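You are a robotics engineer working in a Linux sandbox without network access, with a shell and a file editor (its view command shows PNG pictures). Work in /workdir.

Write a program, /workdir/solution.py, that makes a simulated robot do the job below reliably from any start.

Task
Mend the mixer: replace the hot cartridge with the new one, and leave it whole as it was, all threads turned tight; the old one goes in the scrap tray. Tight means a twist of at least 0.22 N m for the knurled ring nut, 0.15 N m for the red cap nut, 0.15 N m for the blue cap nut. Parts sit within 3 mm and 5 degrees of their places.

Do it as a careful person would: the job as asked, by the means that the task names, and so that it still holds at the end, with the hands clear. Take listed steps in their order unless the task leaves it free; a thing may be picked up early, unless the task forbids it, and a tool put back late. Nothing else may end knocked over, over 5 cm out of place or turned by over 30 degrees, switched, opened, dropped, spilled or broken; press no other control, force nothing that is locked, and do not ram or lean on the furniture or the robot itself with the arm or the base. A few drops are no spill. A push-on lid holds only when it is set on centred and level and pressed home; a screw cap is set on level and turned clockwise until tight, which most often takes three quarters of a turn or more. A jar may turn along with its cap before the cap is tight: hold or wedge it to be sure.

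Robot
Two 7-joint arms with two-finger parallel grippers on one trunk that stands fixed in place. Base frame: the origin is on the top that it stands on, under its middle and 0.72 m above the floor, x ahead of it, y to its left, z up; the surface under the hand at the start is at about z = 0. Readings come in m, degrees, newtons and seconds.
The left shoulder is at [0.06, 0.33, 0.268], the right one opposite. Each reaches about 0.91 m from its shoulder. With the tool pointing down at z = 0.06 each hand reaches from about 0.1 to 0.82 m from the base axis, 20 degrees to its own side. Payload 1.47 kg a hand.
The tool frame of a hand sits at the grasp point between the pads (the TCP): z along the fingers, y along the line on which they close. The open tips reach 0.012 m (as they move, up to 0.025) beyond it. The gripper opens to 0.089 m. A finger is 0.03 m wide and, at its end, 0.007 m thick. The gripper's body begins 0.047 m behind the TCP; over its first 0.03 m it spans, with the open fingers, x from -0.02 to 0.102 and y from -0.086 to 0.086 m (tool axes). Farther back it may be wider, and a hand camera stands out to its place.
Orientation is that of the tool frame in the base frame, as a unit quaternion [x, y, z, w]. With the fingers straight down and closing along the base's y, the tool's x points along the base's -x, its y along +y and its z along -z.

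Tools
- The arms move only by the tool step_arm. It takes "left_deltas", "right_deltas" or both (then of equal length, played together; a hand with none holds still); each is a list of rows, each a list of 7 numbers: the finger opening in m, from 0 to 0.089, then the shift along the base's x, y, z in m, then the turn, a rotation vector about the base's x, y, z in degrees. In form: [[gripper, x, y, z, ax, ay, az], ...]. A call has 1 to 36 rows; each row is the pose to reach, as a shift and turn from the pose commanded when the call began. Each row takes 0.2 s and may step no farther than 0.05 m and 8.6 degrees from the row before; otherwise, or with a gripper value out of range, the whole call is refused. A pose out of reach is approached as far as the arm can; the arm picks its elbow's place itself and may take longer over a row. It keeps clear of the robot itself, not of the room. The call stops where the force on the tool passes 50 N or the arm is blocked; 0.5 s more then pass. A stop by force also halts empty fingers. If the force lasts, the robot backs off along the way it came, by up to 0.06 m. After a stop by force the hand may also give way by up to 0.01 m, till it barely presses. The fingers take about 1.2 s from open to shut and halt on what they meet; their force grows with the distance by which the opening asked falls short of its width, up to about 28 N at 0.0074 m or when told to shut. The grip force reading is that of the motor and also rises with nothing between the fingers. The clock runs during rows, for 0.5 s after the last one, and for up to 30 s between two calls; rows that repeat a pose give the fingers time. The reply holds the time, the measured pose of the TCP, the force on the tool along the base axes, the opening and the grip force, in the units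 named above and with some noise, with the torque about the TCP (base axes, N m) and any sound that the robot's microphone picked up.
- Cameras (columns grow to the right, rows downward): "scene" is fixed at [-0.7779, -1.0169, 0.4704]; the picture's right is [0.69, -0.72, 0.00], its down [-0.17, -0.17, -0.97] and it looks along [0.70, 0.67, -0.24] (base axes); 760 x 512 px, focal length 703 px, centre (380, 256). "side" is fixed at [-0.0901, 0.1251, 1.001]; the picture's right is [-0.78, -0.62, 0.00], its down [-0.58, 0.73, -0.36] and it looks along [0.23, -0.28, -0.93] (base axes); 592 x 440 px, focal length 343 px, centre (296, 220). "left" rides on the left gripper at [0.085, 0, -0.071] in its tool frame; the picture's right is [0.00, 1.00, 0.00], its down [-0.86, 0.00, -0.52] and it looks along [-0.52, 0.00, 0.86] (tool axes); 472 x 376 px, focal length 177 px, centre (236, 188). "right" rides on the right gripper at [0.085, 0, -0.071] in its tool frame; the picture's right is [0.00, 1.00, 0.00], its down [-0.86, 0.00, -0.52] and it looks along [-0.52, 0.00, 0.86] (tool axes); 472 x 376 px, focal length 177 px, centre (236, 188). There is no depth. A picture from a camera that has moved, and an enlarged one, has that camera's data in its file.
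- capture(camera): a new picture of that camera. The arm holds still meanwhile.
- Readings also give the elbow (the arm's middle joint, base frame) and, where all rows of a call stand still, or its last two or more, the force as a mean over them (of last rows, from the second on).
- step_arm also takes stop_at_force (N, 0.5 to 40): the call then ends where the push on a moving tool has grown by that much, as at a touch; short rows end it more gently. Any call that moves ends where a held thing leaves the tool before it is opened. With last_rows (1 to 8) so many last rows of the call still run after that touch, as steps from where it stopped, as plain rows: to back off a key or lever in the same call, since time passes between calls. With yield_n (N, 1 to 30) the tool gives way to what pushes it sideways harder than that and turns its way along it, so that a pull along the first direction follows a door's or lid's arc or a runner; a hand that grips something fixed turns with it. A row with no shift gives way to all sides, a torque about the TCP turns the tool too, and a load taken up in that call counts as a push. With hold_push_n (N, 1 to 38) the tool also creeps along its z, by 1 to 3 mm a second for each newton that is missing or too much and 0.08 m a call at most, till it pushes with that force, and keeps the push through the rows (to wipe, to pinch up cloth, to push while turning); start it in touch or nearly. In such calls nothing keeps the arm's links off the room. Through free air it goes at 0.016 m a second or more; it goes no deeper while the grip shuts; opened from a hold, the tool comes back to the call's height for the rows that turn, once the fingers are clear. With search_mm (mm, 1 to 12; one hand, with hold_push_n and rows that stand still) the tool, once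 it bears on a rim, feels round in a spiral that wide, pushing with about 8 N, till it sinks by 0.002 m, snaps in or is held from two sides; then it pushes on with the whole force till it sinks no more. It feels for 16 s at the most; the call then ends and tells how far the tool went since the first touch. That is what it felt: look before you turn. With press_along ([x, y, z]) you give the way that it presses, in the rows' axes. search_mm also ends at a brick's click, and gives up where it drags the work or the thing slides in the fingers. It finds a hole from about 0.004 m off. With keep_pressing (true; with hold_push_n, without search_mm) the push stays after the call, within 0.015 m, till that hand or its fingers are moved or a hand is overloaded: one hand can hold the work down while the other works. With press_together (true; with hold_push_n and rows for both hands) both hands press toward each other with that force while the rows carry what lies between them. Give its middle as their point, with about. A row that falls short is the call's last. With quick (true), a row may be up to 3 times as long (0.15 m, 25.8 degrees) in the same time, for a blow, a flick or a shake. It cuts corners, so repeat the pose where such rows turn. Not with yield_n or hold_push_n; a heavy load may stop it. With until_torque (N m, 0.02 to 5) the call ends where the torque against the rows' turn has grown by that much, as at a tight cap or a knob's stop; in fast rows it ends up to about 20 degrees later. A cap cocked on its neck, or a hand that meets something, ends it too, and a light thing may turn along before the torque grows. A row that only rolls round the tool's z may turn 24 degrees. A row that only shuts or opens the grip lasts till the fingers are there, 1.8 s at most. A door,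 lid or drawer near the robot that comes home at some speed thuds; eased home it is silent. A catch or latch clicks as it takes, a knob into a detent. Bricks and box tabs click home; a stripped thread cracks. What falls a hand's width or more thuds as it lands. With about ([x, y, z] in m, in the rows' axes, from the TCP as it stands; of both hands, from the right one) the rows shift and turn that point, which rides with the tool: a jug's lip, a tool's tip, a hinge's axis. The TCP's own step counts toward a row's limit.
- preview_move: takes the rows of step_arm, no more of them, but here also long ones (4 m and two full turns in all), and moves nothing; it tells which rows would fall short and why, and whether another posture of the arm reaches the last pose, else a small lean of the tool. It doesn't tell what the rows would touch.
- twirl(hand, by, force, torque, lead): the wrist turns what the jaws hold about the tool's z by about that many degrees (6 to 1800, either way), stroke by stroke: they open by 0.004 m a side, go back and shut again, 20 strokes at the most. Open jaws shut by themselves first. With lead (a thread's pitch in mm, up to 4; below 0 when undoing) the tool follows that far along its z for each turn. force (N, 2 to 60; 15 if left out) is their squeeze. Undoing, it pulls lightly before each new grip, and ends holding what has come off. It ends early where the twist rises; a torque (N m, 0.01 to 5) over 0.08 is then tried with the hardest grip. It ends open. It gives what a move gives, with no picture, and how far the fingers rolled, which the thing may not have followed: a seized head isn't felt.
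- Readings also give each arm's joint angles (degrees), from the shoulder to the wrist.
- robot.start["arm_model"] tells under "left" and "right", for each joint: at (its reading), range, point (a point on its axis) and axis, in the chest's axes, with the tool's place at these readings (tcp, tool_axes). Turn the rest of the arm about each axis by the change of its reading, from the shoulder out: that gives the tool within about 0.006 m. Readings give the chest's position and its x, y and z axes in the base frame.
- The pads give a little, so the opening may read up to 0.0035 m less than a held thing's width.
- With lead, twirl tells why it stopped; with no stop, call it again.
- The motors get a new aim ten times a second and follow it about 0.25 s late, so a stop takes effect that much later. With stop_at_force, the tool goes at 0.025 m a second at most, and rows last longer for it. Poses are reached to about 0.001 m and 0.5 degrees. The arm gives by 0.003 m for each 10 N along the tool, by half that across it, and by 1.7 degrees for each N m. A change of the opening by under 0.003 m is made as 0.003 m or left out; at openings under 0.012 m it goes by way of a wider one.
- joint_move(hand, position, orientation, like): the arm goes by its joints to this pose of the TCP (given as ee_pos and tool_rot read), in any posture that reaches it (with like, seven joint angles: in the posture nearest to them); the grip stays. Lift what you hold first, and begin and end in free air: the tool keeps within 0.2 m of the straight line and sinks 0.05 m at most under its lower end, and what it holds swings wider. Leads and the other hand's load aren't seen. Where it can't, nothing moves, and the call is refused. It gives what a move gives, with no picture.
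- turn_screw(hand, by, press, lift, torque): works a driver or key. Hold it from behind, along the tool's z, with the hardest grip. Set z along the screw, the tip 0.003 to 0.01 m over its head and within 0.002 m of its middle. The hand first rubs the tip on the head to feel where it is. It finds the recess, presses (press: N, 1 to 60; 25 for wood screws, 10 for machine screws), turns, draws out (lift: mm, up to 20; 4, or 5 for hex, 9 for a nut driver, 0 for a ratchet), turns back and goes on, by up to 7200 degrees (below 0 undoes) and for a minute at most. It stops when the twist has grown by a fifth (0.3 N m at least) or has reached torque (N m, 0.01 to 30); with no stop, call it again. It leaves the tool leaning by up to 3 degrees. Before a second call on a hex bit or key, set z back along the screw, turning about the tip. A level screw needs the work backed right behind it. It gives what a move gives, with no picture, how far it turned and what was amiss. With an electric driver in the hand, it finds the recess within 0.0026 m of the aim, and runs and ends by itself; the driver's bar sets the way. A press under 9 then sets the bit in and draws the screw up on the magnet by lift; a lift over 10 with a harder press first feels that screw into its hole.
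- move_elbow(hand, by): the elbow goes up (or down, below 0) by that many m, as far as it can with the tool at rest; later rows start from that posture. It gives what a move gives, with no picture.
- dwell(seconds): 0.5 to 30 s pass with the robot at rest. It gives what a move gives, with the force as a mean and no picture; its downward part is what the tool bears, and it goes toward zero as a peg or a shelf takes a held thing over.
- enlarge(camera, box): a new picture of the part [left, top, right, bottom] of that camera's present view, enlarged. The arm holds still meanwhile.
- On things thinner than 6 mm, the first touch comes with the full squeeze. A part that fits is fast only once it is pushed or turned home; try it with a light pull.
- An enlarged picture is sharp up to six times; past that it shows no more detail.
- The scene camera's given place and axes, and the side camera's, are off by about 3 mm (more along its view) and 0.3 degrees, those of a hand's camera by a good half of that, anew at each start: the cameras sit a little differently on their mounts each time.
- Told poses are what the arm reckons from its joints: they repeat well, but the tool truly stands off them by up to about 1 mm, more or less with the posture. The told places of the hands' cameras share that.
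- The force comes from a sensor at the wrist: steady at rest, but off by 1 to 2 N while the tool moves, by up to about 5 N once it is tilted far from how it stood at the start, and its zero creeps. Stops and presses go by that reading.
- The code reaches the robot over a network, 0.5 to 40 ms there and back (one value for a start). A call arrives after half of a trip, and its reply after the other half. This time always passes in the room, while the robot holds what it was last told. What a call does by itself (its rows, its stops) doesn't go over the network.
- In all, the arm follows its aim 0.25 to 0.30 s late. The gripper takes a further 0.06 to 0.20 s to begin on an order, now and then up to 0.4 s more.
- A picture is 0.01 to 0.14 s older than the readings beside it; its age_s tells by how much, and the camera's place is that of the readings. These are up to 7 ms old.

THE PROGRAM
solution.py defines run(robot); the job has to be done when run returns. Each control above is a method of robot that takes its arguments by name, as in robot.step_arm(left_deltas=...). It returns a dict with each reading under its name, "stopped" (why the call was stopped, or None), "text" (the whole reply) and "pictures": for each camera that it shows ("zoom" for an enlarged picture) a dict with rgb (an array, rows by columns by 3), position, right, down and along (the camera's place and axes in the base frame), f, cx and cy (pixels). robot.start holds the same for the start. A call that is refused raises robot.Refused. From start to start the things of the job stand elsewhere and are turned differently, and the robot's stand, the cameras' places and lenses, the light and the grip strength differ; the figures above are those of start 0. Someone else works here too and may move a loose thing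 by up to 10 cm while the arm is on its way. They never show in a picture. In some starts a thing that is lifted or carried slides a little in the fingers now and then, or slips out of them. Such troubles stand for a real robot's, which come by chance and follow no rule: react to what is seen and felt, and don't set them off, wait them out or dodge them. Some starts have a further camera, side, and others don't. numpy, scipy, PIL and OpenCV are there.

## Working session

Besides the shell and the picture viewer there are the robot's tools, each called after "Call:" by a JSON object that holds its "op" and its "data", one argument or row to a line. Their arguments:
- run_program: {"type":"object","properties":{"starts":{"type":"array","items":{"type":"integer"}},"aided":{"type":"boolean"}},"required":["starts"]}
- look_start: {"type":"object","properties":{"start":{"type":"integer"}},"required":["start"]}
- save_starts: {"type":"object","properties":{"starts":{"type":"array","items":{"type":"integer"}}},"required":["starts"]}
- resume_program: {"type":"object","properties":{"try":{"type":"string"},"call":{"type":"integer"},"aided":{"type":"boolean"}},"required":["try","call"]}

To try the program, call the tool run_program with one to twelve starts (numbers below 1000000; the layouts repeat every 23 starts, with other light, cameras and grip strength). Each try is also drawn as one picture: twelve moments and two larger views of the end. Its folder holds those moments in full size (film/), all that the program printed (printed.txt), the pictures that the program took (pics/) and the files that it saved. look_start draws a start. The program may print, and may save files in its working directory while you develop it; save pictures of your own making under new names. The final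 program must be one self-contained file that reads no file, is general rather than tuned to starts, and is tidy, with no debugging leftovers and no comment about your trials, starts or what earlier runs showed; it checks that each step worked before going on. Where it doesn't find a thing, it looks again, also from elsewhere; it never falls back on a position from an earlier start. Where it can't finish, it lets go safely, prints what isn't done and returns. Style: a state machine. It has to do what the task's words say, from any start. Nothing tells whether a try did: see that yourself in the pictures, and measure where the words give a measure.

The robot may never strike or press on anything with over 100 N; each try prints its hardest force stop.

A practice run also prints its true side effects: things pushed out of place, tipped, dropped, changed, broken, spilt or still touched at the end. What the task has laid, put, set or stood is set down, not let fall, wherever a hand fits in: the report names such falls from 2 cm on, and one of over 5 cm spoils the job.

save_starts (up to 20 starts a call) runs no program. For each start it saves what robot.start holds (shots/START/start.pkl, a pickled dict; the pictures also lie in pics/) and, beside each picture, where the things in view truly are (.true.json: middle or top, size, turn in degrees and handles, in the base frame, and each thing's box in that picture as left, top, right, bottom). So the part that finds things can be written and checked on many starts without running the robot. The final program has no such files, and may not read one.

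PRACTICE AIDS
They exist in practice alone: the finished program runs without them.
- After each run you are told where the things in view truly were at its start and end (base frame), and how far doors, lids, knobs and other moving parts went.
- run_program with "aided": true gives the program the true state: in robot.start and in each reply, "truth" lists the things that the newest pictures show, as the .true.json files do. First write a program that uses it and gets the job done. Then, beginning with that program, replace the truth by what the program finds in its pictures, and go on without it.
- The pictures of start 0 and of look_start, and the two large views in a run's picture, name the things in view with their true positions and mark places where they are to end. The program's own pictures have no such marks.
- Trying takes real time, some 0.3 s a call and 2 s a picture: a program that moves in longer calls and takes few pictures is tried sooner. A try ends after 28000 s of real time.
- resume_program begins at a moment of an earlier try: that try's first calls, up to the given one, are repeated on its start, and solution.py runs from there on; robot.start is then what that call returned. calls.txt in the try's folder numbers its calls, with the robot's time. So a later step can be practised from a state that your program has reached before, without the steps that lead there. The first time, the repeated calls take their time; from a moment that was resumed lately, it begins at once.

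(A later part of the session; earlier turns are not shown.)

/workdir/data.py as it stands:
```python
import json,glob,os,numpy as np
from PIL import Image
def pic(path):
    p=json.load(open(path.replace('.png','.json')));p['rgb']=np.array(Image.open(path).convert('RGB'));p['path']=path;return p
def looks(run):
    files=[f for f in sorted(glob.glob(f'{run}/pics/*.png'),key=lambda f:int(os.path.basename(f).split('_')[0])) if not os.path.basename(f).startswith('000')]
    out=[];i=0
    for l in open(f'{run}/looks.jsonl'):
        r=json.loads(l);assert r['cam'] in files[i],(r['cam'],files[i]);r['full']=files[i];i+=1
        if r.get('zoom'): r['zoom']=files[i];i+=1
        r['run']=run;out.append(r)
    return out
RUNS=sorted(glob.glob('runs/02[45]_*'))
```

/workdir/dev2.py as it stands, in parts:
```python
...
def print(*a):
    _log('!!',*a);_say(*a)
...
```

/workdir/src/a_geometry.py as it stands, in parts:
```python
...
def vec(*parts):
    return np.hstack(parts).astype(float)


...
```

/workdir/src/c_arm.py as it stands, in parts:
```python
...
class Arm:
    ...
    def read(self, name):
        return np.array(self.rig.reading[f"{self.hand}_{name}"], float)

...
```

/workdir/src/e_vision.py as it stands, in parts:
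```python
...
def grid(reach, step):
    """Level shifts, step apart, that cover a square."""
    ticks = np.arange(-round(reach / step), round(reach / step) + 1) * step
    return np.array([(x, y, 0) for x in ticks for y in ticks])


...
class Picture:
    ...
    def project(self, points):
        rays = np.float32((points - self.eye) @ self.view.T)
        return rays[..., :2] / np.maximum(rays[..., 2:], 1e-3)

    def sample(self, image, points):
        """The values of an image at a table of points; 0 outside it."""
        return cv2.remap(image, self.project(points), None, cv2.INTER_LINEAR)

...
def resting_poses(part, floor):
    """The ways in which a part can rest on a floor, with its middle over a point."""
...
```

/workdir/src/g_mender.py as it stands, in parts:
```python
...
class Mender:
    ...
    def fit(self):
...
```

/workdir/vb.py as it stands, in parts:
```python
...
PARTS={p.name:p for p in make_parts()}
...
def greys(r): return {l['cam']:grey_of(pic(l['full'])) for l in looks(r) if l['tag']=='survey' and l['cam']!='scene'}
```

```bash
cd /workdir && cat src/e_vision.py && cat dev_eyes.py && cat dev2.py
```

```text
# ------------------------------------------------------------------------- pictures and shapes

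FAINT_EDGE = .04    # an edge of this strength counts half
SURE = .42          # a match that scores more is the thing

def ramp(value, none, full):
    return np.clip((value - none) / (full - none), 0, 1)


def colour_maps(tone):
    """How much each pixel looks like each material. Its tone is the log of its colour over a grey."""
    red, blue, light = tone[..., 0] - tone[..., 1], tone[..., 2] - tone[..., 1], tone.max(axis=-1)
    warm, purple = red - blue, red + blue
    grey = ramp(np.hypot(red, blue), .17, .1)
    return {"red": ramp(purple, .3, .5) * ramp(red, .2, .4),
            "blue": ramp(warm, -.25, -.55),
            "brass": ramp(purple, -.15, -.4) * ramp(red, 0, .1),
            "green": ramp(purple, -.1, -.2) * ramp(red, .1, 0),
            "orange": ramp(red, .38, .48) * ramp(np.abs(purple - .25), .4, .25),
            "wood": ramp(warm, .1, .18) * ramp(red, .55, .4) * ramp(np.abs(purple - .1), .3, .2),
            "chrome": grey * ramp(light, -1.1, -.7),
            "white": grey * ramp(light, -.7, -.35),
            "slate": grey * ramp(light, -.2, -.5),
            "dark": ramp(light, -.7, -1.2)}


def line(start, end, count=6):
    return np.linspace(vec(start), vec(end), count + 1)


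def circle(middle, radius, count=24):
    angles = np.linspace(0, 2 * np.pi, count + 1)
    return middle + radius * np.column_stack([np.cos(angles), np.sin(angles), 0 * angles])


def rectangle(size, height):
    corners = np.array([(1, 1, 0), (-1, 1, 0), (-1, -1, 0), (1, -1, 0), (1, 1, 0)]) * vec(size[:2], 0) / 2 + UP * height
    return np.vstack([line(a, b)[:-1] for a, b in zip(corners, corners[1:])] + [corners[:1]])


def grid(reach, step):
    """Level shifts, step apart, that cover a square."""
    ticks = np.arange(-round(reach / step), round(reach / step) + 1) * step
    return np.array([(x, y, 0) for x in ticks for y in ticks])


def in_sight(points, eye, solids, far=.08):
    """Which points have none of the solids in front of them."""
    rays = points[:, None] + unit(eye - points)[:, None] * np.linspace(0, far ** .5, 14)[:, None] ** 2
    return np.min([solid.distance(rays).min(axis=1) for solid in solids] + [np.ones(len(points))], axis=0) > -.0004


class Marks:
    """What a thing looks like in its own frame: strokes along its edges, and points of known colours.

    Those that its own solids hide from the eye are left out.
    """

    def __init__(self, edges, patches, eye=UP, solids=()):
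        strokes = np.vstack([np.stack([edge[:-1], edge[1:]], axis=1) for edge in edges])
        self.strokes = strokes[in_sight(strokes.mean(axis=1), eye, solids)]
        self.patches = {}
        for colour, points in patches:
            points = points[in_sight(points, eye, solids)]
            if len(points):
                self.patches[colour] = np.vstack([self.patches.get(colour, points[:0]), points])


class Picture:
    def __init__(self, shot, grey, offset):
        lens = np.array([[shot["f"], 0, shot["cx"] - .5], [0, shot["f"], shot["cy"] - .5], [0, 0, 1]])
        self.view = lens @ np.array([shot["right"], shot["down"], shot["along"]])
        self.eye, self.focal_length = vec(shot["position"]) + offset, shot["f"]
        self.tone = np.log(cv2.GaussianBlur(np.float32(shot["rgb"]), (0, 0), .7) / np.float32(grey) + .03)
        self.colours, self.edge_maps = colour_maps(self.tone), {}

    def project(self, points):
        rays = np.float32((points - self.eye) @ self.view.T)
        return rays[..., :2] / np.maximum(rays[..., 2:], 1e-3)

    def sample(self, image, points):
        """The values of an image at a table of points; 0 outside it."""
        return cv2.remap(image, self.project(points), None, cv2.INTER_LINEAR)

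    def edges(self, blur):
        """For each pixel a vector as long as its edge is clear (up to 1), at twice that edge's angle."""
        blur = 2 ** (round(2 * np.log2(max(blur, .7))) / 2)
        if blur not in self.edge_maps:
            down, right = np.gradient(cv2.GaussianBlur(self.tone, (0, 0), blur) * np.float32(blur), axis=(0, 1))
            xx, yy, xy = ((a * b).mean(axis=-1) for a, b in ((right, right), (down, down), (right, down)))
            nearby = cv2.dilate(xx + yy, np.ones((2 * round(1.5 * blur) + 1,) * 2))
            self.edge_maps[blur] = np.dstack([yy - xx, -2 * xy]) / (nearby + FAINT_EDGE ** 2)[..., None]
        return self.edge_maps[blur]

    def match(self, marks, pose, shifts, step):
        """How well, from 0 to 1, both the edges and the colours of a thing are seen at each shift."""
        strokes, shifts = pose.world(marks.strokes), shifts[:, None]
        right, down = np.diff(self.project(strokes), axis=1)[:, 0].T
        lengths = np.hypot(right, down) + 1e-6
        wanted = np.column_stack([right ** 2 - down ** 2, 2 * right * down]) / (lengths * lengths.sum())[:, None]
        blur = step / 2 * self.focal_length / length(pose.at - self.eye)
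        edges = np.einsum("snk,nk->s", self.sample(self.edges(blur), strokes.mean(axis=1) + shifts), wanted)
        colours = [self.sample(self.colours[colour], pose.world(points) + shifts).mean(axis=1)
                   for colour, points in marks.patches.items()]
        return np.sqrt(np.maximum(edges, .01) * np.exp(np.log(np.maximum(colours, .01)).mean(axis=0)))


@dataclass(frozen=True)
class Sighting:
    score: float
    pose: Pose

    @property
    def sure(self):
        """Its pose, if there is no doubt about it."""
        return self.pose if self.score > SURE else None


def best_of(sightings):
    return max(sightings, key=lambda sighting: sighting.score, default=Sighting(0.0, None))


def fit(pictures, shape, poses, reach, step):
    """The best match of a shape within reach of any of the poses. shape(eye, up) gives its marks."""
    shifts, sightings = grid(reach, step), []
    for pose in poses:
        scores = [picture.match(shape(pose.local(picture.eye), pose.axes[2]), pose, shifts, step) for picture in pictures]
        scores = np.sqrt(np.mean(np.square(scores), axis=0))
        sightings.append(Sighting(scores.max(), pose.moved(shifts[scores.argmax()])))
    return best_of(sightings)


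def refine(pictures, shape, pose, step, radius=None, pivot=np.zeros(3)):
    """Makes a match finer and finer. A thing that reaches out to a radius is also turned."""
    while True:
        yaws = np.degrees(step / radius) * np.arange(-2, 3) if radius else [0]
        sighting = fit(pictures, shape, [pose.turned(UP * yaw, pose.world(pivot)) for yaw in yaws], 2 * step, step)
        pose, step = sighting.pose, step / 2
        if step < .00015:
            return sighting


LOOKS = {  # the bands (top, radius, colour) from the foot up, and the radii of the holes in foot and top
    "red cap nut": ([(.0145, .012, "red")], (.004, 0)),
    "lever": ([(.0175, .014, "chrome")], (.0045, .0045)),
    "shroud": ([(.0325, .023, "chrome")], (.021, .0047)),
    "ring nut": ([(.0255, .019, "brass")], (.015, .0077)),
    "old cartridge": ([(.008, .01, None), (.037, .01, "green"), (.047, .007, None), (.078, .004, "green")], (0, 0)),
    "new cartridge": ([(.008, .01, "red"), (.037, .01, "brass"), (.047, .007, "red"), (.078, .004, "brass")], (0, 0)),
}


def main_colour(part):
    bands, _ = LOOKS[part.name]
    return bands[-1][2]


def rod_lines(part, eye, offsets):
    """Lines along a lever's rod, so far from its axis as the eye sees it."""
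    across = unit(np.cross(vec(1, 0, 0), eye - UP * ROD_HEIGHT))
    return [line((part.radius + .003, 0, ROD_HEIGHT), (part.rod, 0, ROD_HEIGHT), 10) + across * offset
            for offset in offsets]


def rod_shape(lever, eye, up):
    """A chrome rod shows streaks of light along its length."""
    lines = rod_lines(lever, eye, np.linspace(-.0025, .0025, 5))
    return Marks(lines, [("chrome", lines[2])])


def part_shape(part, eye, up):
    """The upright sides of a chrome part mirror the bench, so they are not looked for."""
    bands, holes = LOOKS[part.name]
    edges, patches, solids, bottom, toward = [], [], [], 0.0, bearing(eye)
    for top, radius, colour in bands:
        solids.append(Cylinder(UP * bottom, UP * top, radius))
        mirror = colour == "chrome" and abs(up[2]) > .7
        for height, outward, hole in zip((bottom, top), (-1, 1), holes):
            if not mirror or outward * up[2] > 0:
                edges.append(circle(UP * height, radius))
            if outward * unit(eye)[2] > .3 and (colour != "chrome" or mirror):
                patches += [(colour, circle(UP * height, ring, 8)) for ring in (.5 * radius, .8 * radius) if ring > hole]
        if not mirror:
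            side = line(UP * bottom, UP * top)
            edges += [side + heading(toward + angle) * radius for angle in (-90, 90)]
            if length(unit(eye)[:2]) > .35:
                patches += [(colour, side[1:-1] + heading(toward + angle) * radius) for angle in (-25, 0, 25)]
        bottom = top
    for height, outward, hole in zip((0, part.height), (-1, 1), holes):
        if hole and outward * unit(eye)[2] > .3:
            edges.append(circle(UP * height, hole))
            patches.append(("dark", circle(UP * height, hole / 3, 4)))
    if part.rod:
        edges += rod_lines(part, eye, (-.0025, .0025))
        patches.append(("chrome", rod_lines(part, eye, [0])[0] + UP * ROD_RADIUS / 2))
    return Marks(edges, [patch for patch in patches if patch[0]], eye, solids)


def mixer_shape(eye, up):
    caps = [vec(0, y, CAP_TOP - .002) for y in (0, -VALVE_SPACING)]
    middle = vec(0, -VALVE_SPACING / 2, 0)
    return Marks([middle + rectangle(PLATE_SIZE, PLATE_SIZE[2])] + [circle(cap - UP * .003, .012, 12) for cap in caps],
                 [("red", circle(caps[0], .006, 6)), ("blue", circle(caps[1], .006, 6)),
                  ("white", middle + rectangle(PLATE_SIZE - .03, PLATE_SIZE[2]))])


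def tray_shape(eye, up):
    rim = TRAY_SIZE[2]
    beyond = eye + (rectangle(TRAY_SIZE + .012, rim) - eye) * eye[2] / (eye[2] - rim)
    return Marks([rectangle(TRAY_SIZE - .003, rim), rectangle(TRAY_SIZE - .007, 0)],
                 [("orange", rectangle(TRAY_SIZE - .014, rim)), ("wood", beyond)],
                 eye, [box(UP * rim / 2, TRAY_SIZE - (.007, .007, 0))])


def rack_shape(eye, up):
    cups = [circle(vec(0, y, CUP_TOP), CUP_RADIUS - .001, 12) for y in CUP_PLACES]
    return Marks([rectangle(RACK_SIZE, RACK_SIZE[2])] + cups,
                 [("slate", rectangle(RACK_SIZE - .014, RACK_SIZE[2])), ("wood", rectangle(RACK_SIZE + .03, 0))])


def leaflet_shape(eye, up):
    half, slope = vec(0, LEAFLET_WIDTH / 2, 0), vec(LEAFLET_LEAN, 0, LEAFLET_HEIGHT) / 2
    front = line(-half, half, 20)
    ends = [line(half * side, half * side + slope, 12) for side in (-1, 1)]
    beside = [line(half * side, half * side + slope * (1, 1, side * eye[1] < half[1]), 20) for side in (-1.06, 1.06)]
    return Marks([front] + 2 * ends,
                 [("white", points * (1, .95, 1)) for points in ends + [front + slope * .08]]
                 + [("wood", points) for points in beside + [front - vec(.012, 0, 0)]])


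def resting_poses(part, floor):
    """The ways in which a part can rest on a floor, with its middle over a point."""
    yaws = range(0, 360, 10 if part.rod else 15)
    if part.rod:
        return [standing(floor, yaw) for yaw in yaws]
    upturned = [Pose(floor + UP * part.height, turn(vec(180, 0, 0)))] if part.steady else []
    return [standing(floor)] + upturned + [laid(part, floor, vec(1, 0, 0), yaw, 90) for yaw in yaws]


import json as _json
_TAG=['']
_NAMES={'red cap nut':'red cap nut','lever':'tap lever','shroud':'chrome shroud','ring nut':'knurled ring nut','old cartridge':'hot cartridge','new cartridge':'new cartridge'}
_call2=Rig.call
_TRUTH=[None]
def _pics(self,control,**k):
    r=_call2(self,control,**k)
    if control in('capture','enlarge'):
        _TRUTH[0]=r.get('truth');e=M[0].eyes;a=self.arms.get(k['camera'])
        open('looks.jsonl','a').write(_json.dumps(dict(n=self.n,cam=k['camera'],zoom=control=='enlarge',tag=_TAG[0],truth=r.get('truth'),grey=np.array(e.greys.get(k['camera'],0)).tolist(),offset=(a.pose.axes@e.offsets[a.hand]).tolist() if a else 0))+'\n')
    return r
Rig.call=_pics
def _show(p): return f"{p.at} x{bearing(p.axes[:,0]):.1f} z{p.axes[:,2].round(2)}" if isinstance(p,Pose) else str(p)
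def _eye(name):
    f=getattr(Eyes,name)
    def g(self,*a):
        part=next((x for x in a if isinstance(x,Part)),None)
        _TAG[0]=name+(' '+part.name if part else '')
        r=f(self,*a);ex=''
        if part and _TRUTH[0]:
            ts=[t for t in _TRUTH[0] if t['name']==_NAMES[part.name]]
            ref=r.world(vec(.022 if part.rod else 0,0,part.height/2)) if isinstance(r,Pose) and name!='mixer' else part.home.at
            if ts:
                t=min(ts,key=lambda t:length(vec(t['centre'])-ref));ex=f"TRUE {t['centre']} yaw {t['yaw']} tilt {t['tilt']} err {((ref-t['centre'])*1000).round(1)}"
        _log('   E',name,part.name if part else '',[_show(x) for x in r] if isinstance(r,tuple) else _show(r),'score %.2f'%_SCORE[0],ex)
        return r
    setattr(Eyes,name,g)
for _n in('survey','mixer','tray','in_tray','locate','spot','rod_yaw','correct'): _eye(_n)
_SCORE=[0];_sure=Sighting.sure.fget
def _su(s): _SCORE[0]=s.score;return _sure(s)
Sighting.sure=property(_su)
_axis=Mender.feel_axis
def _fa(self,part):
    _axis(self,part);_log('   axis',part.home.at,part.reach)
Mender.feel_axis=_fa
_twist=Arm.twist
def _tw(self,about):
    t=_twist(self,about);_log('   twist',round(t,3));return t
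Arm.twist=_tw
M=[None]
def run(robot):
    M[0]=Mender(robot);M[0].run()
import time as _time
np.set_printoptions(precision=4,suppress=True,linewidth=200)
_say=print
def _log(*a): open('log.txt','a').write(' '.join(map(str,a))+'\n')
def print(*a):
    _log('!!',*a);_say(*a)
_call=Rig.call
def _logged(self,control,**k):
    self.n=getattr(self,'n',0)+1
    try: r=_call(self,control,**k)
    except Declined as e:
        _log(f'  #{self.n} DECLINED',str(e)[:150]);raise
    if control in('step_arm','joint_move','dwell'):
        h=k.get('hand') or ('left' if 'left_deltas' in k else 'right')
        rows=k.get(h+'_deltas',[])
        opt={a[:6]:b for a,b in k.items() if a in('stop_at_force','until_torque','hold_push_n','search_mm')}
        ex=[l[:200] for l in r['text'].split('\n') if not l.startswith(('left','right','time','chest','stopped','truth'))]
        _log(f"  #{self.n} {control[:5]}{len(rows) or ''} {h[0]} t={r['time']} p={r[h+'_ee_pos']} F={r[h+'_ft_force']} Mz={r[h+'_moment'][2]} o={r[h+'_opening']} g={r[h+'_finger_force']} q={[round(x) for x in r[h+'_joint angles']]} {opt or ''} {r['stopped'] or ''} {ex or ''}")
    return r
Rig.call=_logged
def _wrap(name):
    f=getattr(Mender,name)
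    def g(self):
        _log(f"@ {name} {self.part.name if self.jobs else ''} call {getattr(self.rig,'n',0)} t={self.rig.reading['time']} cpu={_time.process_time():.0f}")
        return f(self)
    setattr(Mender,name,g)
for _s in State:
    if _s.name not in('DONE','NEXT_JOB'): _wrap(_s.name.lower())
```

```bash
cd /workdir && cat src/d_parts.py && cat vb.py && cat tv5.py && cat ed.py && cat pr.sh
```

```text
# ------------------------------------------------------------------------ the mixer and its parts


class Place(enum.Enum):
    SCREWED = "screwed on the valve"
    ON_VALVE = "on the valve"
    IN_HAND = "in the hand"
    ON_BENCH = "on the bench"
    IN_TRAY = "in the scrap tray"
    LOST = "lost from sight"


@dataclass(frozen=True)
class Reach:
    """How a hand gets at a part on a valve: leaning by tilt, from any side between two yaws."""
    tilt: float
    low: float
    high: float

    @property
    def middle(self):
        return (self.low + self.high) / 2


class Use(enum.IntEnum):
    """What a grip is good for, the best first."""
    FIT = enum.auto()       # putting the part on the valve
    STAND = enum.auto()     # standing it on its foot
    SHIFT = enum.auto()     # laying it where it is easier to get at


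@dataclass(frozen=True)
class Pick:
    """How a hand takes a part from the bench."""
    grip: Pose              # of the tool, in the part's frame
    back: np.ndarray        # the way back from it
    width: float            # of the part between the fingers
    use: Use


@dataclass(eq=False)
class Part:
    """A round part. Its own frame lies in the middle of its foot, with z along its axis."""
    name: str
    radius: float
    height: float
    seat: float             # the height of its foot when it is in place on the valve
    hold: float             # how far above its foot the fingers end when they hold it
    width: float            # its width there
    tight: float = 0.0      # the twist that its thread needs, in N m
    rod: float = 0.0        # how far a rod stands out from its axis, along its x
    over: float = 0.0       # the height that its foot must pass to come off the valve
    leeway: float = .008    # stopped higher than this over its seat, it has caught on an edge
    place: Place = Place.ON_VALVE
    pose: Pose = None       # where it was last seen or put
    home: Pose = None       # where it sits in the whole mixer
    reach: Reach = None
    undone: float = 0.0     # how far it has been turned to come off its thread

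    @property
    def loose(self):
        """Its pose when it lies on the valve without being screwed down."""
        return self.home.raised(THREAD_LENGTH if self.tight else 0)

    @property
    def lifted(self):
        """Its pose when it hangs just clear of the valve."""
        return self.home.raised(self.over + TRAVEL_ROOM - self.seat)

    @property
    def gape(self):
        """The opening with which the fingers pass round it."""
        return 2 * self.radius + .014

    @property
    def ease(self):
        """The opening with which they just clear it where they hold it."""
        return self.width + .009

    def grip(self, yaw, tilt):
        """The tool's pose in the part's frame."""
        return grip_pose(UP * (self.hold + FINGER_WIDTH / 2 * np.sin(np.radians(tilt))), yaw, tilt, self.width)

    @property
    def steady(self):
        """How far it may lean when it is let go, and still settle on its foot."""
        return 30.0 if self.height < 2 * self.radius else 0.0

    def turning_grip(self, up, next_up, share, roll):
        """A grip for turning it from one side up to another: the hand lies between the two, by
        share, and the finger tips reach as deep as the bench lets them both before and after."""
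        across = unit(np.cross(up, next_up))
        back = turn(across * np.degrees(np.arccos(up @ next_up)) * share) @ up
        axes = np.column_stack([np.cross(back, across), across, -back]) @ turn(UP * roll)
        floors = [self.hold if side[2] > .99 else TIP_ROOM + min(0, side[2] * self.height)
                  - self.radius * length(side[:2]) for side in (up, next_up)]
        levels = floors + FINGER_WIDTH / 2 * np.abs(np.array([up, next_up]) @ axes[:, 0])
        levels[1] += 2 * self.radius * max(0, -back @ next_up)
        tips = np.linalg.solve([up, next_up, across], vec(levels, 0))
        return Pose(tips + back * tip_reach(self.width), axes)

    def balls(self, pose):
        inset = min(self.radius, self.height / 2)
        count = int(np.ceil((self.height - 2 * inset) / self.radius)) + 1
        balls = [(0, 0, z, self.radius + .002) for z in np.linspace(inset, self.height - inset, count)]
        balls += [(x, 0, self.height / 2, .005) for x in np.arange(self.rod, self.radius, -.008)]
        balls = np.array(balls)
        return np.column_stack([pose.world(balls[:, :3]), balls[:, 3]])

    def solids(self, pose):
        body = self.height if self.width == 2 * self.radius else CARTRIDGE_BODY
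        solids = [Cylinder(pose.at, pose.world(UP * body), self.radius),
                  Cylinder(pose.at, pose.world(UP * self.height), self.width / 2)]
        if self.rod:
            solids.append(Cylinder(*pose.world(np.array([[0, 0, ROD_HEIGHT], [self.rod, 0, ROD_HEIGHT]])), ROD_RADIUS))
        return solids


@dataclass(frozen=True)
class Load:
    part: Part
    pose: Pose      # of the part, in the tool's frame
    width: float    # where the fingers hold it


def standing(foot, yaw=0.0):
    return Pose(foot, turn(UP * yaw))


def laid(part, floor, side, yaw, lean):
    """A part that leans over a point on a floor, with its top toward yaw and one side of it up."""
    axes = turn(UP * yaw) @ turn(vec(0, lean, 0)) @ turn(UP * (180 - bearing(side)))
    foot = floor - heading(yaw) * part.height / 2 * np.sin(np.radians(lean))
    return Pose(foot + UP * part.radius * np.sin(np.radians(lean)), axes)


def make_parts():
    return (Part("red cap nut", .012, .016, .098, .002, .024, over=STEM_TOP, tight=.15, leeway=.003, place=Place.SCREWED),
            Part("lever", .014, .018, .080, .003, .028, over=STEM_TOP, rod=.058),
            Part("shroud", .023, .036, .044, .011, .046, over=STEM_TOP),
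            Part("ring nut", .019, .026, .045, .004, .038, over=STEM_TOP, tight=.22, place=Place.SCREWED),
            Part("old cartridge", .01, .078, .030, .0485, .008, over=NECK_TOP),
            Part("new cartridge", .01, .078, .030, .0485, .008, over=NECK_TOP, leeway=.0255, place=Place.ON_BENCH))


THREAD_LENGTH, CARTRIDGE_BODY, TIP_ROOM = .004, .037, .0025
VALVE_SPACING = .15
ROD_HEIGHT, ROD_RADIUS = .009, .0035
CAP_TOP, STEM_TOP, NECK_TOP, FLANGE_TOP = .114, .108, .059, .044
PLATE_SIZE = vec(.14, .28, .008)


def mixer_solids(mixer):
    """The fixed bulk of the mixer. Its frame lies under the hot valve, with -y toward the cold one."""
    middle, cold = -VALVE_SPACING / 2, mixer.world(vec(0, -VALVE_SPACING, 0))
    spout = mixer.world(np.array([[0, 0, .028], [.13, 0, .028], [.168, -.04, .028], [.168, -.1, .028],
                                  [.14, -.128, .028], [.088, -.128, .028]]) + vec(0, middle, 0))
    return [box(mixer.world(vec(0, middle, 0)), PLATE_SIZE * (1, 1, 2), bearing(mixer.axes[:, 0])),
            post(mixer.at, .024, FLANGE_TOP), post(cold, .024, .08), post(cold, .0145, CAP_TOP),
            Cylinder(cold + UP * .089, cold + mixer.axes @ vec(-.058, 0, .089), .004),
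            Cylinder(mixer.at + UP * .028, cold + UP * .028, .012),
            Cylinder(spout[0], spout[0] + mixer.axes[:, 0] * .055, .015),
            *(Cylinder(a, b, .011) for a, b in zip(spout, spout[1:]))]


def neck_solid(mixer):
    return post(mixer.at, .015, NECK_TOP)


TRAY_SIZE, TRAY_FLOOR = vec(.10, .13, .03), .004


def tray_solids(tray):
    """The tray's floor and walls. Its frame lies under its middle, with y along its length."""
    yaw, (wide, long, high) = bearing(tray.axes[:, 0]), TRAY_SIZE
    return [box(tray.at, (wide, long, 2 * TRAY_FLOOR), yaw),
            *(box(tray.world(vec(side * wide / 2, 0, 0)), (.008, long, 2 * high), yaw) for side in (-1, 1)),
            *(box(tray.world(vec(0, side * long / 2, 0)), (wide, .008, 2 * high), yaw) for side in (-1, 1))]


RACK_SIZE, CUP_PLACES, CUP_RADIUS, CUP_TOP = vec(.044, .148, .006), (-.05, 0, .05), .014, .018


def rack_solids(rack):
    """The rack's base and cups. Its frame lies under its middle, with y along its length."""
    return [box(rack.at, RACK_SIZE * (1, 1, 2), bearing(rack.axes[:, 0])),
            *(post(rack.world(vec(0, y, 0)), CUP_RADIUS, CUP_TOP) for y in CUP_PLACES)]


def bench_limits(mixer):
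    """Bounds that keep the arms over the bench and off the walls round it."""
    middle = mixer.world(vec(0, -VALVE_SPACING / 2, 0))
    return [Block([(middle + mixer.axes @ edge, -(mixer.axes @ edge))])
            for edge in (vec(.545, 0, 0), vec(0, .71, 0), vec(0, -.8, 0))]


LEAFLET_WIDTH, LEAFLET_DEPTH, LEAFLET_HEIGHT, LEAFLET_LEAN = .42, .195, .265, .144


def leaflet_solid(foot, spare=.008):
    """The leaflet's stand. The frame lies in the middle of its lower edge, with x toward its back."""
    side, top = LEAFLET_WIDTH / 2 + spare, LEAFLET_HEIGHT + spare
    faces = [(vec(-spare, 0, 0), vec(-LEAFLET_HEIGHT, 0, LEAFLET_LEAN)), (UP * top, UP),
             (vec(LEAFLET_DEPTH + spare, 0, 0), vec(1, 0, 0)),
             (vec(0, side, 0), vec(0, 1, 0)), (vec(0, -side, 0), vec(0, -1, 0))]
    return Block([(foot.world(point), foot.axes @ normal) for point, normal in faces])


import glob,json,sys,os,time,cv2,numpy as np
np.set_printoptions(precision=3,suppress=True,linewidth=200)
for f in sorted(glob.glob('src/[a-d]_*.py'))+['eyes_true.py']: exec(compile(open(f).read(),f,'exec'))
from data import *;from mont import montage
PARTS={p.name:p for p in make_parts()}
def cold_of(run):
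    for l in looks(run):
        for t in l['truth']:
            if t['name']=='blue cap nut': return vec(t['centre'])
def proj(p,X):
    d=X-np.array(p['position']);z=d@np.array(p['along'])
    return np.stack([p['cx']+p['f']*(d@np.array(p['right']))/z,p['cy']+p['f']*(d@np.array(p['down']))/z],-1)
def true_pose(l,name,cold):
    t=pick_truth(l['truth'],PARTS[name],cold);return t and pose_from_truth(t,PARTS[name])
def unrolled(p,pose,half=.03,lo=-.01,hi=.09,res=.0002):
    # image resampled on the plane through the part's axis that faces the camera
    ax=pose.axes[:,2];side=unit(np.cross(ax,np.array(p['position'])-pose.at))
    s,z=np.meshgrid(np.arange(-half,half,res),np.arange(hi,lo,-res))
    uv=proj(p,pose.at+s[...,None]*side+z[...,None]*ax).astype(np.float32)-.5
    return cv2.remap(p['rgb'],uv[...,0],uv[...,1],cv2.INTER_CUBIC)
exec(compile(open('src/e_vision.py').read(),'e_vision','exec'))
def grey_of(p): return np.median(p['rgb'][345:372,150:320].reshape(-1,3),0)
def draw(p,P,shape,pose,k=2):
    im=cv2.resize(np.clip(p['rgb']*1.4,0,255).astype(np.uint8),None,fx=k,fy=k,interpolation=cv2.INTER_CUBIC) if isinstance(p,dict) else p
    m=shape(pose.local(P.eye),pose.axes[2])
    for a,b in (P.project(pose.world(m.strokes))+.5)*k-.5: cv2.line(im,tuple(np.int32(a*8).tolist()),tuple(np.int32(b*8).tolist()),(0,255,0),1,cv2.LINE_AA,3)
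    for c,q in m.patches.items():
        for a in (P.project(pose.world(q))+.5)*k: cv2.circle(im,tuple(np.int32(a).tolist()),1,(0,255,255),-1)
    return im
def greys(r): return {l['cam']:grey_of(pic(l['full'])) for l in looks(r) if l['tag']=='survey' and l['cam']!='scene'}
exec(open('vb.py').read());exec(open('src/f_eyes.py').read())
class R: solids={}
new=PARTS['new cartridge']
for r in RUNS:
    L=looks(r);cold=cold_of(r);G=greys(r);T={t['name']:t for l in L for t in l['truth'] if l['tag'] in('survey','mixer')}
    e=Eyes(R);y=T['leaflet']['yaw']+90;m=standing(vec(cold[0],cold[1]+.15,0))
    R.solids=dict(leaflet=[leaflet_solid(standing(vec(T['leaflet']['centre'][:2],0)-heading(y)*.0985,y))],walls=bench_limits(m))
    e.floors={'p':(m.moved(vec(0,-.075,0)),PLATE_SIZE)};o=[]
    for l in L[:2]:
        P=Picture(pic(l['full']),G[l['cam']],0);e.close_up=lambda *a:P;got=[]
        e.locate=lambda part,arm,mid:got.append(round(1000*length((mid-T['new cartridge']['centre'])[:2])))
        t0=time.time();e.spot(new,None,P.eye-vec(.085,0,0),.4);o.append((got,round(time.time()-t0,1)))
    print(r,T['new cartridge']['centre'],o)
def sub(f,a,b,n=1):
    s=open(f).read();assert s.count(a)>=1,(f,a[:60]);open(f,'w').write(s.replace(a,b) if n==0 else s.replace(a,b,n))
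def between(f,a,b,new):
    s=open(f).read();i=s.index(a);j=s.index(b,i);open(f,'w').write(s[:i]+new+s[j:])
G='src/a_geometry.py';B='src/b_model.py';A='src/c_arm.py';P='src/d_parts.py';V='src/e_vision.py';M='src/g_mender.py'
#!/bin/bash
# pr.sh dir from to [width]: compact log between two call numbers
awk -v a=$2 -v b=$3 '/^  #/{n=substr($1,2)+0} n>=a&&n<=b' runs/$1/log.txt | sed -E "s/stopped in row/SR/; s/the commanded pose[^\[]*//; s/\((right|left) hand\): the force on the tool changed by as much as was asked;/F/; s/\['stops so far[^]]*\]//; s/ q=\[[^]]*\]//; s/ +/ /g" | cut -c1-${4:-200}
```

```bash
cd /workdir && cat src/c_arm.py && sed -n 1,45p src/a_geometry.py
```

```text
# ------------------------------------------------------------------------------ the arms' moves

WIDE_OPEN = 0.089
MAX_ROWS = 36
ROW_TURN = 8.4
FINGER_ROOM, PALM_ROOM, LINK_ROOM, BODY_ROOM = .001, .005, .02, .021
TRAVEL_ROOM, AMPLE_SLACK = .018, .012
JOINT_PLAY = 1.0
TUCKED = vec(-45, 0, 125, 0, 100)       # joints 2 to 6, with the hand drawn in and up
MOST_PUSH, SIDE_GIVE = 36.0, .00025     # N; m for each N


class Setback(Exception):
    """A step has not gone as it should."""


class Declined(Setback):
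    """The robot has refused a call."""


class Slipped(Setback):
    """What the hand held has left it."""


class Rig:
    """The robot, its newest readings, and the solids that stand in its way, by name."""

    def __init__(self, robot):
        self.robot, self.reading = robot, robot.start
        self.solids = {"table": [Block([(vec(0, 0, 0), UP)])], "robot's feet": FEET}
        self.arms = {hand: Arm(self, hand) for hand in SIDE}
        self.dice = np.random.default_rng(0)

    def call(self, control, **arguments):
        try:
            return getattr(self.robot, control)(**arguments)
        except self.robot.Refused as refusal:
            raise Declined(f"{control} was refused: {refusal}") from refusal

    def move(self, control, **arguments):
        self.reading = self.call(control, **arguments)
        return self.reading["stopped"]


class Arm:
    def __init__(self, rig, hand):
        self.rig, self.hand = rig, hand
        self.grip = WIDE_OPEN
        self.load = None
        self.stowed = False
        self.shunned = []       # poses that it has failed to get to
        self.aim = self.pose    # the pose last commanded, from which rows count

    def read(self, name):
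        return np.array(self.rig.reading[f"{self.hand}_{name}"], float)

    @property
    def pose(self):
        return Pose(self.read("ee_pos"), Rotation.from_quat(self.read("tool_rot")).as_matrix())

    @property
    def posture(self):
        return self.read("joint angles")

    @property
    def opening(self):
        return float(np.clip(self.read("opening"), 0, WIDE_OPEN))

    @property
    def force(self):
        return self.read("ft_force")

    @property
    def other(self):
        return self.rig.arms["left" if self.hand == "right" else "right"]

    def twist(self, about):
        """The torque on the tool about the upright line through a point."""
        return self.read("moment")[2] + np.cross(self.pose.at - about, self.force)[2]

    def balls(self):
        frames = link_frames(self.hand, self.posture)
        tool = np.vstack([finger_balls(self.opening), palm_balls(self.opening)])
        return np.vstack([arm_balls(self.hand, frames, LINK_BALLS)[0], placed(tool, *frames[-1])[0][::3]])

    # Planning

    def obstacles(self, ignore, room):
        """The things on the bench and the robot's body, with the other arm unless that will make way."""
        things = [solid for name, solids in self.rig.solids.items() if name not in ignore for solid in solids]
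        other = self.other.balls()[:None if room or self.other.stowed else 2]
        return things, POLE + column("left") + column("right") + [Balls(other)]

    def hand_slack(self, at, axes, opening, ignore=(), room=0.0):
        """How much more room than it needs the hand has in each pose: below 0 it is too near."""
        things, body = self.obstacles(ignore, room)
        tips = finger_balls(opening)
        if self.load and room:
            tips = np.vstack([tips, self.load.part.balls(self.load.pose)])
        fingers, palm = placed(tips, at, axes), placed(palm_balls(opening), at, axes)
        return np.min([gap(fingers, things) - max(FINGER_ROOM, room), gap(palm, things) - max(PALM_ROOM, room),
                       gap(np.hstack([fingers[:, ::3], palm]), body) - BODY_ROOM - room / 2], axis=0)

    def link_slack(self, postures, opening, ignore=(), room=0.0):
        """The same for the links of the arm in each posture."""
        things, body = self.obstacles(ignore, room)
        frames = link_frames(self.hand, postures)
        links, own = arm_balls(self.hand, frames, (2, 3, 4, 5)), arm_balls(self.hand, frames, (0, 1))
        outer = np.hstack([placed(palm_balls(opening), *frames[-1]), links[:, -8:]])
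        folded = length(outer[:, :, None, :3] - own[:, None, :, :3]) - outer[:, :, None, 3] - own[:, None, :, 3]
        return np.min([gap(links, things) - LINK_ROOM, gap(links, body) - BODY_ROOM - room / 2,
                       folded.min(axis=(1, 2)) - BODY_ROOM], axis=0)

    def slack(self, postures, opening, room=0.0):
        return np.minimum(self.hand_slack(*link_frames(self.hand, postures)[-1], opening, room=room),
                          self.link_slack(postures, opening, room=room))

    def slack_along(self, ways, opening, ignore=(), room=0.0):
        """The least slack on each of several ways (lists of poses), and the posture at each one's start.

        Joints need some play too, a degree of which counts as a millimetre.
        """
        slack, postures = np.ones(len(ways)), np.zeros((len(ways), 7))
        for check_links in (False, True):
            for step in reversed(range(len(ways[0]))):
                left = np.flatnonzero(slack >= 0)
                poses = [ways[k][step] for k in left]
                if not poses:
                    break
                if check_links:
                    postures[left], reached = solve_postures(self.hand, poses)
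                    play = np.minimum(postures[left] - JOINT_LOW, JOINT_HIGH - postures[left]).min(axis=1)
                    found = np.minimum(np.where(reached, (play - JOINT_PLAY) / 1000, -1),
                                       self.link_slack(postures[left], opening, ignore, room))
                else:
                    found = self.hand_slack(*stacked(poses), opening, ignore, room)
                slack[left] = np.minimum(slack[left], found)
        return slack, postures

    def easiest(self, ways, opening, costs=0.0, roomy=False):
        """The number of the way that has ample room and is quickest to get to, or None.

        With roomy, a way has to start where there is room to travel.
        """
        slack, postures = self.slack_along(ways, opening)
        slack[[any(way[-1].apart(pose) < .015 for pose in self.shunned) for way in ways]] = -1
        if roomy and slack.max() >= 0:
            slack[slack >= 0] = np.minimum(slack[slack >= 0], self.slack(postures[slack >= 0], opening, TRAVEL_ROOM))
        effort = length(postures - self.posture) / 30000 + costs
        merit = np.where(slack >= 0, np.minimum(slack, AMPLE_SLACK) - effort, -np.inf)
        return int(np.argmax(merit)) if slack.max() >= 0 else None

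    def route(self, goal):
        """Postures that lead to the goal, clear of everything. A load is kept as low as it can be."""
        ends = link_frames(self.hand, np.array([self.posture, goal]))[-1][0]
        for headroom in (.025, .08, 1) if self.load else (1,):
            way = self.route_under(ends[:, 2].max() + headroom, goal)
            if way:
                return way
        raise Setback(f"the {self.hand} arm finds no clear way")

    def route_under(self, ceiling, goal):
        start, dice = self.posture, self.rig.dice
        least = min(0, *self.slack(np.array([start, goal]), self.opening, room=TRAVEL_ROOM)) - .002

        def low(postures):
            return link_frames(self.hand, postures)[-1][0][:, 2] < ceiling

        def clear(a, b):
            steps = np.linspace(a, b, int(np.abs(a - b).max() / 2.5) + 2)
            return low(steps).all() and self.slack(steps, self.opening, room=TRAVEL_ROOM).min() >= least

        if clear(start, goal):
            return [goal]
        from_start, from_goal = [], []
        for spread, tuck in ((6, 0), (10, 0), (14, 0), (6, .5), (3, 1), (20, 0), (30, .3), (45, 0)):
            vias = start + (goal - start) * dice.uniform(0, 1, (1500, 1))
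            vias[:, 1:6] += (TUCKED - vias[:, 1:6]) * tuck
            vias = np.clip(vias + dice.normal(0, spread, vias.shape), JOINT_LOW, JOINT_HIGH)
            vias = vias[low(vias)][:200]
            vias = vias[self.slack(vias, self.opening, room=1.5 * TRAVEL_ROOM) >= 0] if len(vias) else []
            for via in sorted(vias, key=lambda v: length(v - start) + length(v - goal))[:15]:
                out, back = clear(start, via), clear(via, goal)
                if out and back:
                    return [via, goal]
                for other in (from_goal if out else from_start if back else [])[-4:]:
                    if clear(via, other):
                        return [via, other, goal] if out else [other, via, goal]
                if out or back:
                    (from_start if out else from_goal).append(via)
        return None

    def legs(self, start, end):
        """The way between two postures, cut into legs along which the tool goes nearly straight."""
        track = link_frames(self.hand, np.linspace(start, end, 13))[-1][0]
        bow = length(track - np.linspace(track[0], track[-1], 13)).max()
        sag = min(track[0, 2], track[-1, 2]) - track[:, 2].min()
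        if bow < .12 and sag < .025 and np.abs(end - start).max() < 150:
            return [end]
        middle = (start + end) / 2
        return self.legs(start, middle) + self.legs(middle, end)

    # Moving

    def move(self, control, **arguments):
        stopped = self.rig.move(control, **arguments)
        if self.load and ("left the tool" in (stopped or "") or not self.holds(self.load.width)):
            self.aim = self.pose
            raise Slipped(f"the {self.load.part.name} slipped from the fingers")
        return stopped

    @contextmanager
    def attempt(self, pose):
        """Wraps the steps that lead to a pose, so that another one is chosen if they go wrong."""
        try:
            yield
        except Setback:
            self.shunned.append(pose)
            raise

    def holds(self, width):
        return width - min(.0045, width / 2) < self.opening < width + .003

    def take_posture(self, goal):
        """Goes through free air to a posture, or at least to the pose that the tool has in it."""
        for _ in range(6):
            way = []
            for via in self.route(goal):
                way += self.legs(way[-1] if way else self.posture, via)
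            while way:
                posture = way.pop(0)
                if not self.swing(posture):
                    if np.abs(posture - self.posture).max() > 40:
                        way[:0] = [(self.posture + posture) / 2, posture]
                        continue
                    self.trace(posture)
                if way and np.abs(posture - self.posture).max() > 20:
                    break
            else:
                return
        raise Setback(f"the {self.hand} arm does not get through")

    def swing(self, posture):
        """Moves the joints straight to a posture. Near its own body the robot declines to."""
        pose = tool_pose(self.hand, posture)
        try:
            stopped = self.move("joint_move", hand=self.hand, position=pose.at.tolist(), like=posture.tolist(),
                                orientation=Rotation.from_matrix(pose.axes).as_quat().tolist())
        except Declined:
            return False
        self.aim = self.pose if stopped else pose
        if stopped:
            raise Setback(stopped)
        return True

    def trace(self, posture):
        """Takes the tool along the way that it would go if the joints went straight to a posture."""
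        poses = [self.aim]
        for step in np.linspace(self.posture, posture, 4)[1:]:
            poses += self.line(poses[-1], tool_pose(self.hand, step), .035)
        stopped = self.play([(pose, self.grip) for pose in poses[1:]])
        if stopped:
            raise Setback(stopped)

    def travel(self, pose):
        """Goes through free air to a pose."""
        postures, reached = solve_postures(self.hand, [pose])
        if not reached[0]:
            raise Setback(f"the {self.hand} arm does not reach there")
        self.take_posture(postures[0])

    def rows(self, steps, about=None):
        """The rows of step_arm for steps of (pose, opening)."""
        start = self.aim
        point = start.local(start.at if about is None else about)
        return [vec(opening, pose.world(point) - start.world(point), turn_between(start.axes, pose.axes)).tolist()
                for pose, opening in steps]

    def play(self, steps, about=None, **options):
        """Runs through the steps in one call. Tells why it stopped, or None."""
        options[f"{self.hand}_deltas"] = self.rows(steps, about)
        if about is not None:
            options["about"] = (about - self.aim.at).tolist()
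        track = [self.aim] + [pose for pose, _ in steps]
        stopped = self.move("step_arm", **options)
        self.aim, self.grip = steps[-1]
        if stopped and "row's line" in stopped:
            track = [a.toward(b, share) for a, b in zip(track, track[1:]) for share in np.linspace(0, 1, 11)]
            self.aim = min(track, key=self.pose.apart)
        elif stopped or "hold_push_n" in options or self.pose.apart(self.aim) > .012 and length(self.force) < 5:
            self.aim = self.pose
        return stopped

    def line(self, start, end, stride):
        count = max(length(end.at - start.at) / stride, length(turn_between(start.axes, end.axes)) / ROW_TURN)
        count = max(1, int(np.ceil(count)))
        return [start.toward(end, (k + 1) / count) for k in range(count)]

    def glide(self, pose, stride=.025, **options):
        """Goes straight to a pose, stride a row. Tells why it stopped, or None."""
        poses = self.line(self.aim, pose, stride)
        for first in range(0, len(poses), MAX_ROWS):
            stopped = self.play([(p, self.grip) for p in poses[first:first + MAX_ROWS]], **options)
            if stopped:
                return stopped
        return None

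    def go(self, pose, stride=.025):
        """Goes straight to a pose, with nothing expected in the way."""
        if self.glide(pose, stride) or self.pose.apart(pose) > .004:
            raise Setback(f"the {self.hand} hand did not get where it was sent")

    def feel_toward(self, pose, force=4):
        """Creeps toward a pose until the hand bears on something. Tells how far short of it that is."""
        stops = []
        while len(stops) < 6 and self.glide(pose, .004, stop_at_force=force):
            stops.append(self.pose.at)
            if len(stops) > 1 and length(stops[-1] - stops[-2]) < .001:
                break
        return length(pose.at - self.pose.at)

    def work(self, step, done):
        """Works something tight along step by step, giving way to what pushes the hand aside.

        Goes on until done(gain of the last step, push) or the greatest push. Tells whether it is done.
        """
        way, rest, finished = unit(step), self.force, False
        for _ in range(24):
            before = self.pose.at
            force = self.force - rest
            self.play([(self.aim.moved(step + (force - way * (force @ way)) * SIDE_GIVE), self.grip)] * 3)
            push = (rest - self.force) @ way
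            finished = done((self.pose.at - before) @ way, push)
            if finished or push > MOST_PUSH:
                break
        self.play([(self.pose, self.grip)] * 2)
        return finished

        self.grip = opening
        self.move("step_arm", **{f"{self.hand}_deltas": [[opening, 0, 0, 0, 0, 0, 0]]})

    def let_go(self, opening):
        self.load = None
        self.set_grip(opening)


"""Mend the mixer: swap the hot cartridge and put every part back as it was.

The program is a state machine (class Mender, at the end). Under it lie, in this order: geometry,
a model of the arms and of the bench to plan clear moves with, the arm's moves, and vision.
Lengths are in m, angles in degrees, forces in N; places are in the robot's base frame.
"""
import enum
from contextlib import contextmanager
from dataclasses import dataclass, replace
from functools import partial

import cv2
import numpy as np
from scipy.spatial.transform import Rotation

# ---------------------------------------------------------------------------------- geometry

UP = np.array([0.0, 0.0, 1.0])


def vec(*parts):
    return np.hstack(parts).astype(float)


def length(v):
    return np.linalg.norm(v, axis=-1)


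def unit(v):
    return v / length(v)[..., None]


def heading(yaw):
    """The level unit vector at this angle from the base's x."""
    return vec(np.cos(np.radians(yaw)), np.sin(np.radians(yaw)), 0)


def bearing(v):
    return np.degrees(np.arctan2(v[..., 1], v[..., 0]))


def wrap(angle):
    return (angle + 180.0) % 360.0 - 180.0
```

```bash
cd /workdir && cat > t7.py <<'E'
exec(open('vb.py').read());exec(open('src/f_eyes.py').read())
new=PARTS['new cartridge'];ims=[]
for r in RUNS:
    L=looks(r);G=greys(r);T={t['name']:t for l in L for t in l['truth'] if l['tag'] in('survey','mixer')}
    c=vec(T['new cartridge']['centre']);o=[]
    for l in L[:2]:
        p=pic(l['full']);P=Picture(p,G[l['cam']],0)
        v=P.sample(P.colours['brass'],(c+grid(.02,.002))[None]).max()
        rough=fit([P],partial(part_shape,new),resting_poses(new,vec(c[:2],0)),.02,.004)
        uv=P.project(c);o.append((round(float(v),2),round(float(rough.score),2),uv.round()))
        if r.endswith(('start3','start45')):
            x,y=np.int32(uv);im=np.zeros((60,60,3),np.uint8);a=p['rgb'][max(0,y-30):y+30,max(0,x-30):x+30];im[:a.shape[0],:a.shape[1]]=a;ims.append(cv2.resize(im,None,fx=4,fy=4,interpolation=cv2.INTER_NEAREST))
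    print(r,c,o)
cv2.imwrite('v/a.png',np.hstack(ims)[...,::-1])
E
python3 t7.py
```

```text
runs/024_start0 [0.063 0.123 0.039] [(0.85, 0.32, array([280., 191.], dtype=float32)), (1.0, 0.39, array([107., 191.], dtype=float32))]
runs/024_start2 [0.223 0.264 0.039] [(1.0, 0.15, array([230., 135.], dtype=float32)), (1.0, 0.42, array([ 23., 135.], dtype=float32))]
runs/024_start3 [0.245 0.274 0.039] [(1.0, 0.12, array([225., 125.], dtype=float32)), (1.0, 0.37, array([ 10., 123.], dtype=float32))]
runs/024_start7 [0.315 0.448 0.039] [(1.0, 0.28, array([143.,  91.], dtype=float32)), (0.0, 0.01, array([-88.,  94.], dtype=float32))]
runs/025_start1 [ 0.082 -0.02   0.047] [(1.0, 0.22, array([332., 187.], dtype=float32)), (1.0, 0.12, array([153., 186.], dtype=float32))]
runs/025_start15 [0.168 0.09  0.039] [(1.0, 0.15, array([298., 157.], dtype=float32)), (1.0, 0.37, array([103., 156.], dtype=float32))]
runs/025_start16 [0.256 0.426 0.045] [(1.0, 0.35, array([159., 121.], dtype=float32)), (0.0, 0.01, array([-59., 123.], dtype=float32))]
runs/025_start18 [0.172 0.378 0.01 ] [(1.0, 0.4, array([188., 150.], dtype=float32)), (1.0, 0.15, array([  3., 151.], dtype=float32))]
runs/025_start19 [0.174 0.416 0.01 ] [(1.0, 0.37, array([174., 150.], dtype=float32)), (0.0, 0.03, array([-11., 151.], dtype=float32))]
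runs/025_start2 [0.223 0.264 0.039] [(1.0, 0.17, array([230., 134.], dtype=float32)), (1.0, 0.41, array([ 22., 135.], dtype=float32))]
runs/025_start33 [0.197 0.255 0.039] [(1.0, 0.15, array([234., 145.], dtype=float32)), (1.0, 0.47, array([ 31., 146.], dtype=float32))]
runs/025_start37 [0.113 0.124 0.047] [(1.0, 0.13, array([282., 176.], dtype=float32)), (1.0, 0.19, array([ 97., 177.], dtype=float32))]
runs/025_start4 [0.382 0.404 0.039] [(1.0, 0.33, array([158.,  53.], dtype=float32)), (0.0, 0.01, array([-97.,  53.], dtype=float32))]
runs/025_start45 [0.228 0.204 0.039] [(1.0, 0.15, array([255., 133.], dtype=float32)), (1.0, 0.4, array([ 45., 134.], dtype=float32))]
runs/025_start6 [0.119 0.111 0.047] [(1.0, 0.14, array([287., 175.], dtype=float32)), (1.0, 0.29, array([100., 175.], dtype=float32))]
runs/025_start9 [0.178 0.217 0.01 ] [(1.0, 0.29, array([248., 149.], dtype=float32)), (1.0, 0.37, array([ 60., 149.], dtype=float32))]
```

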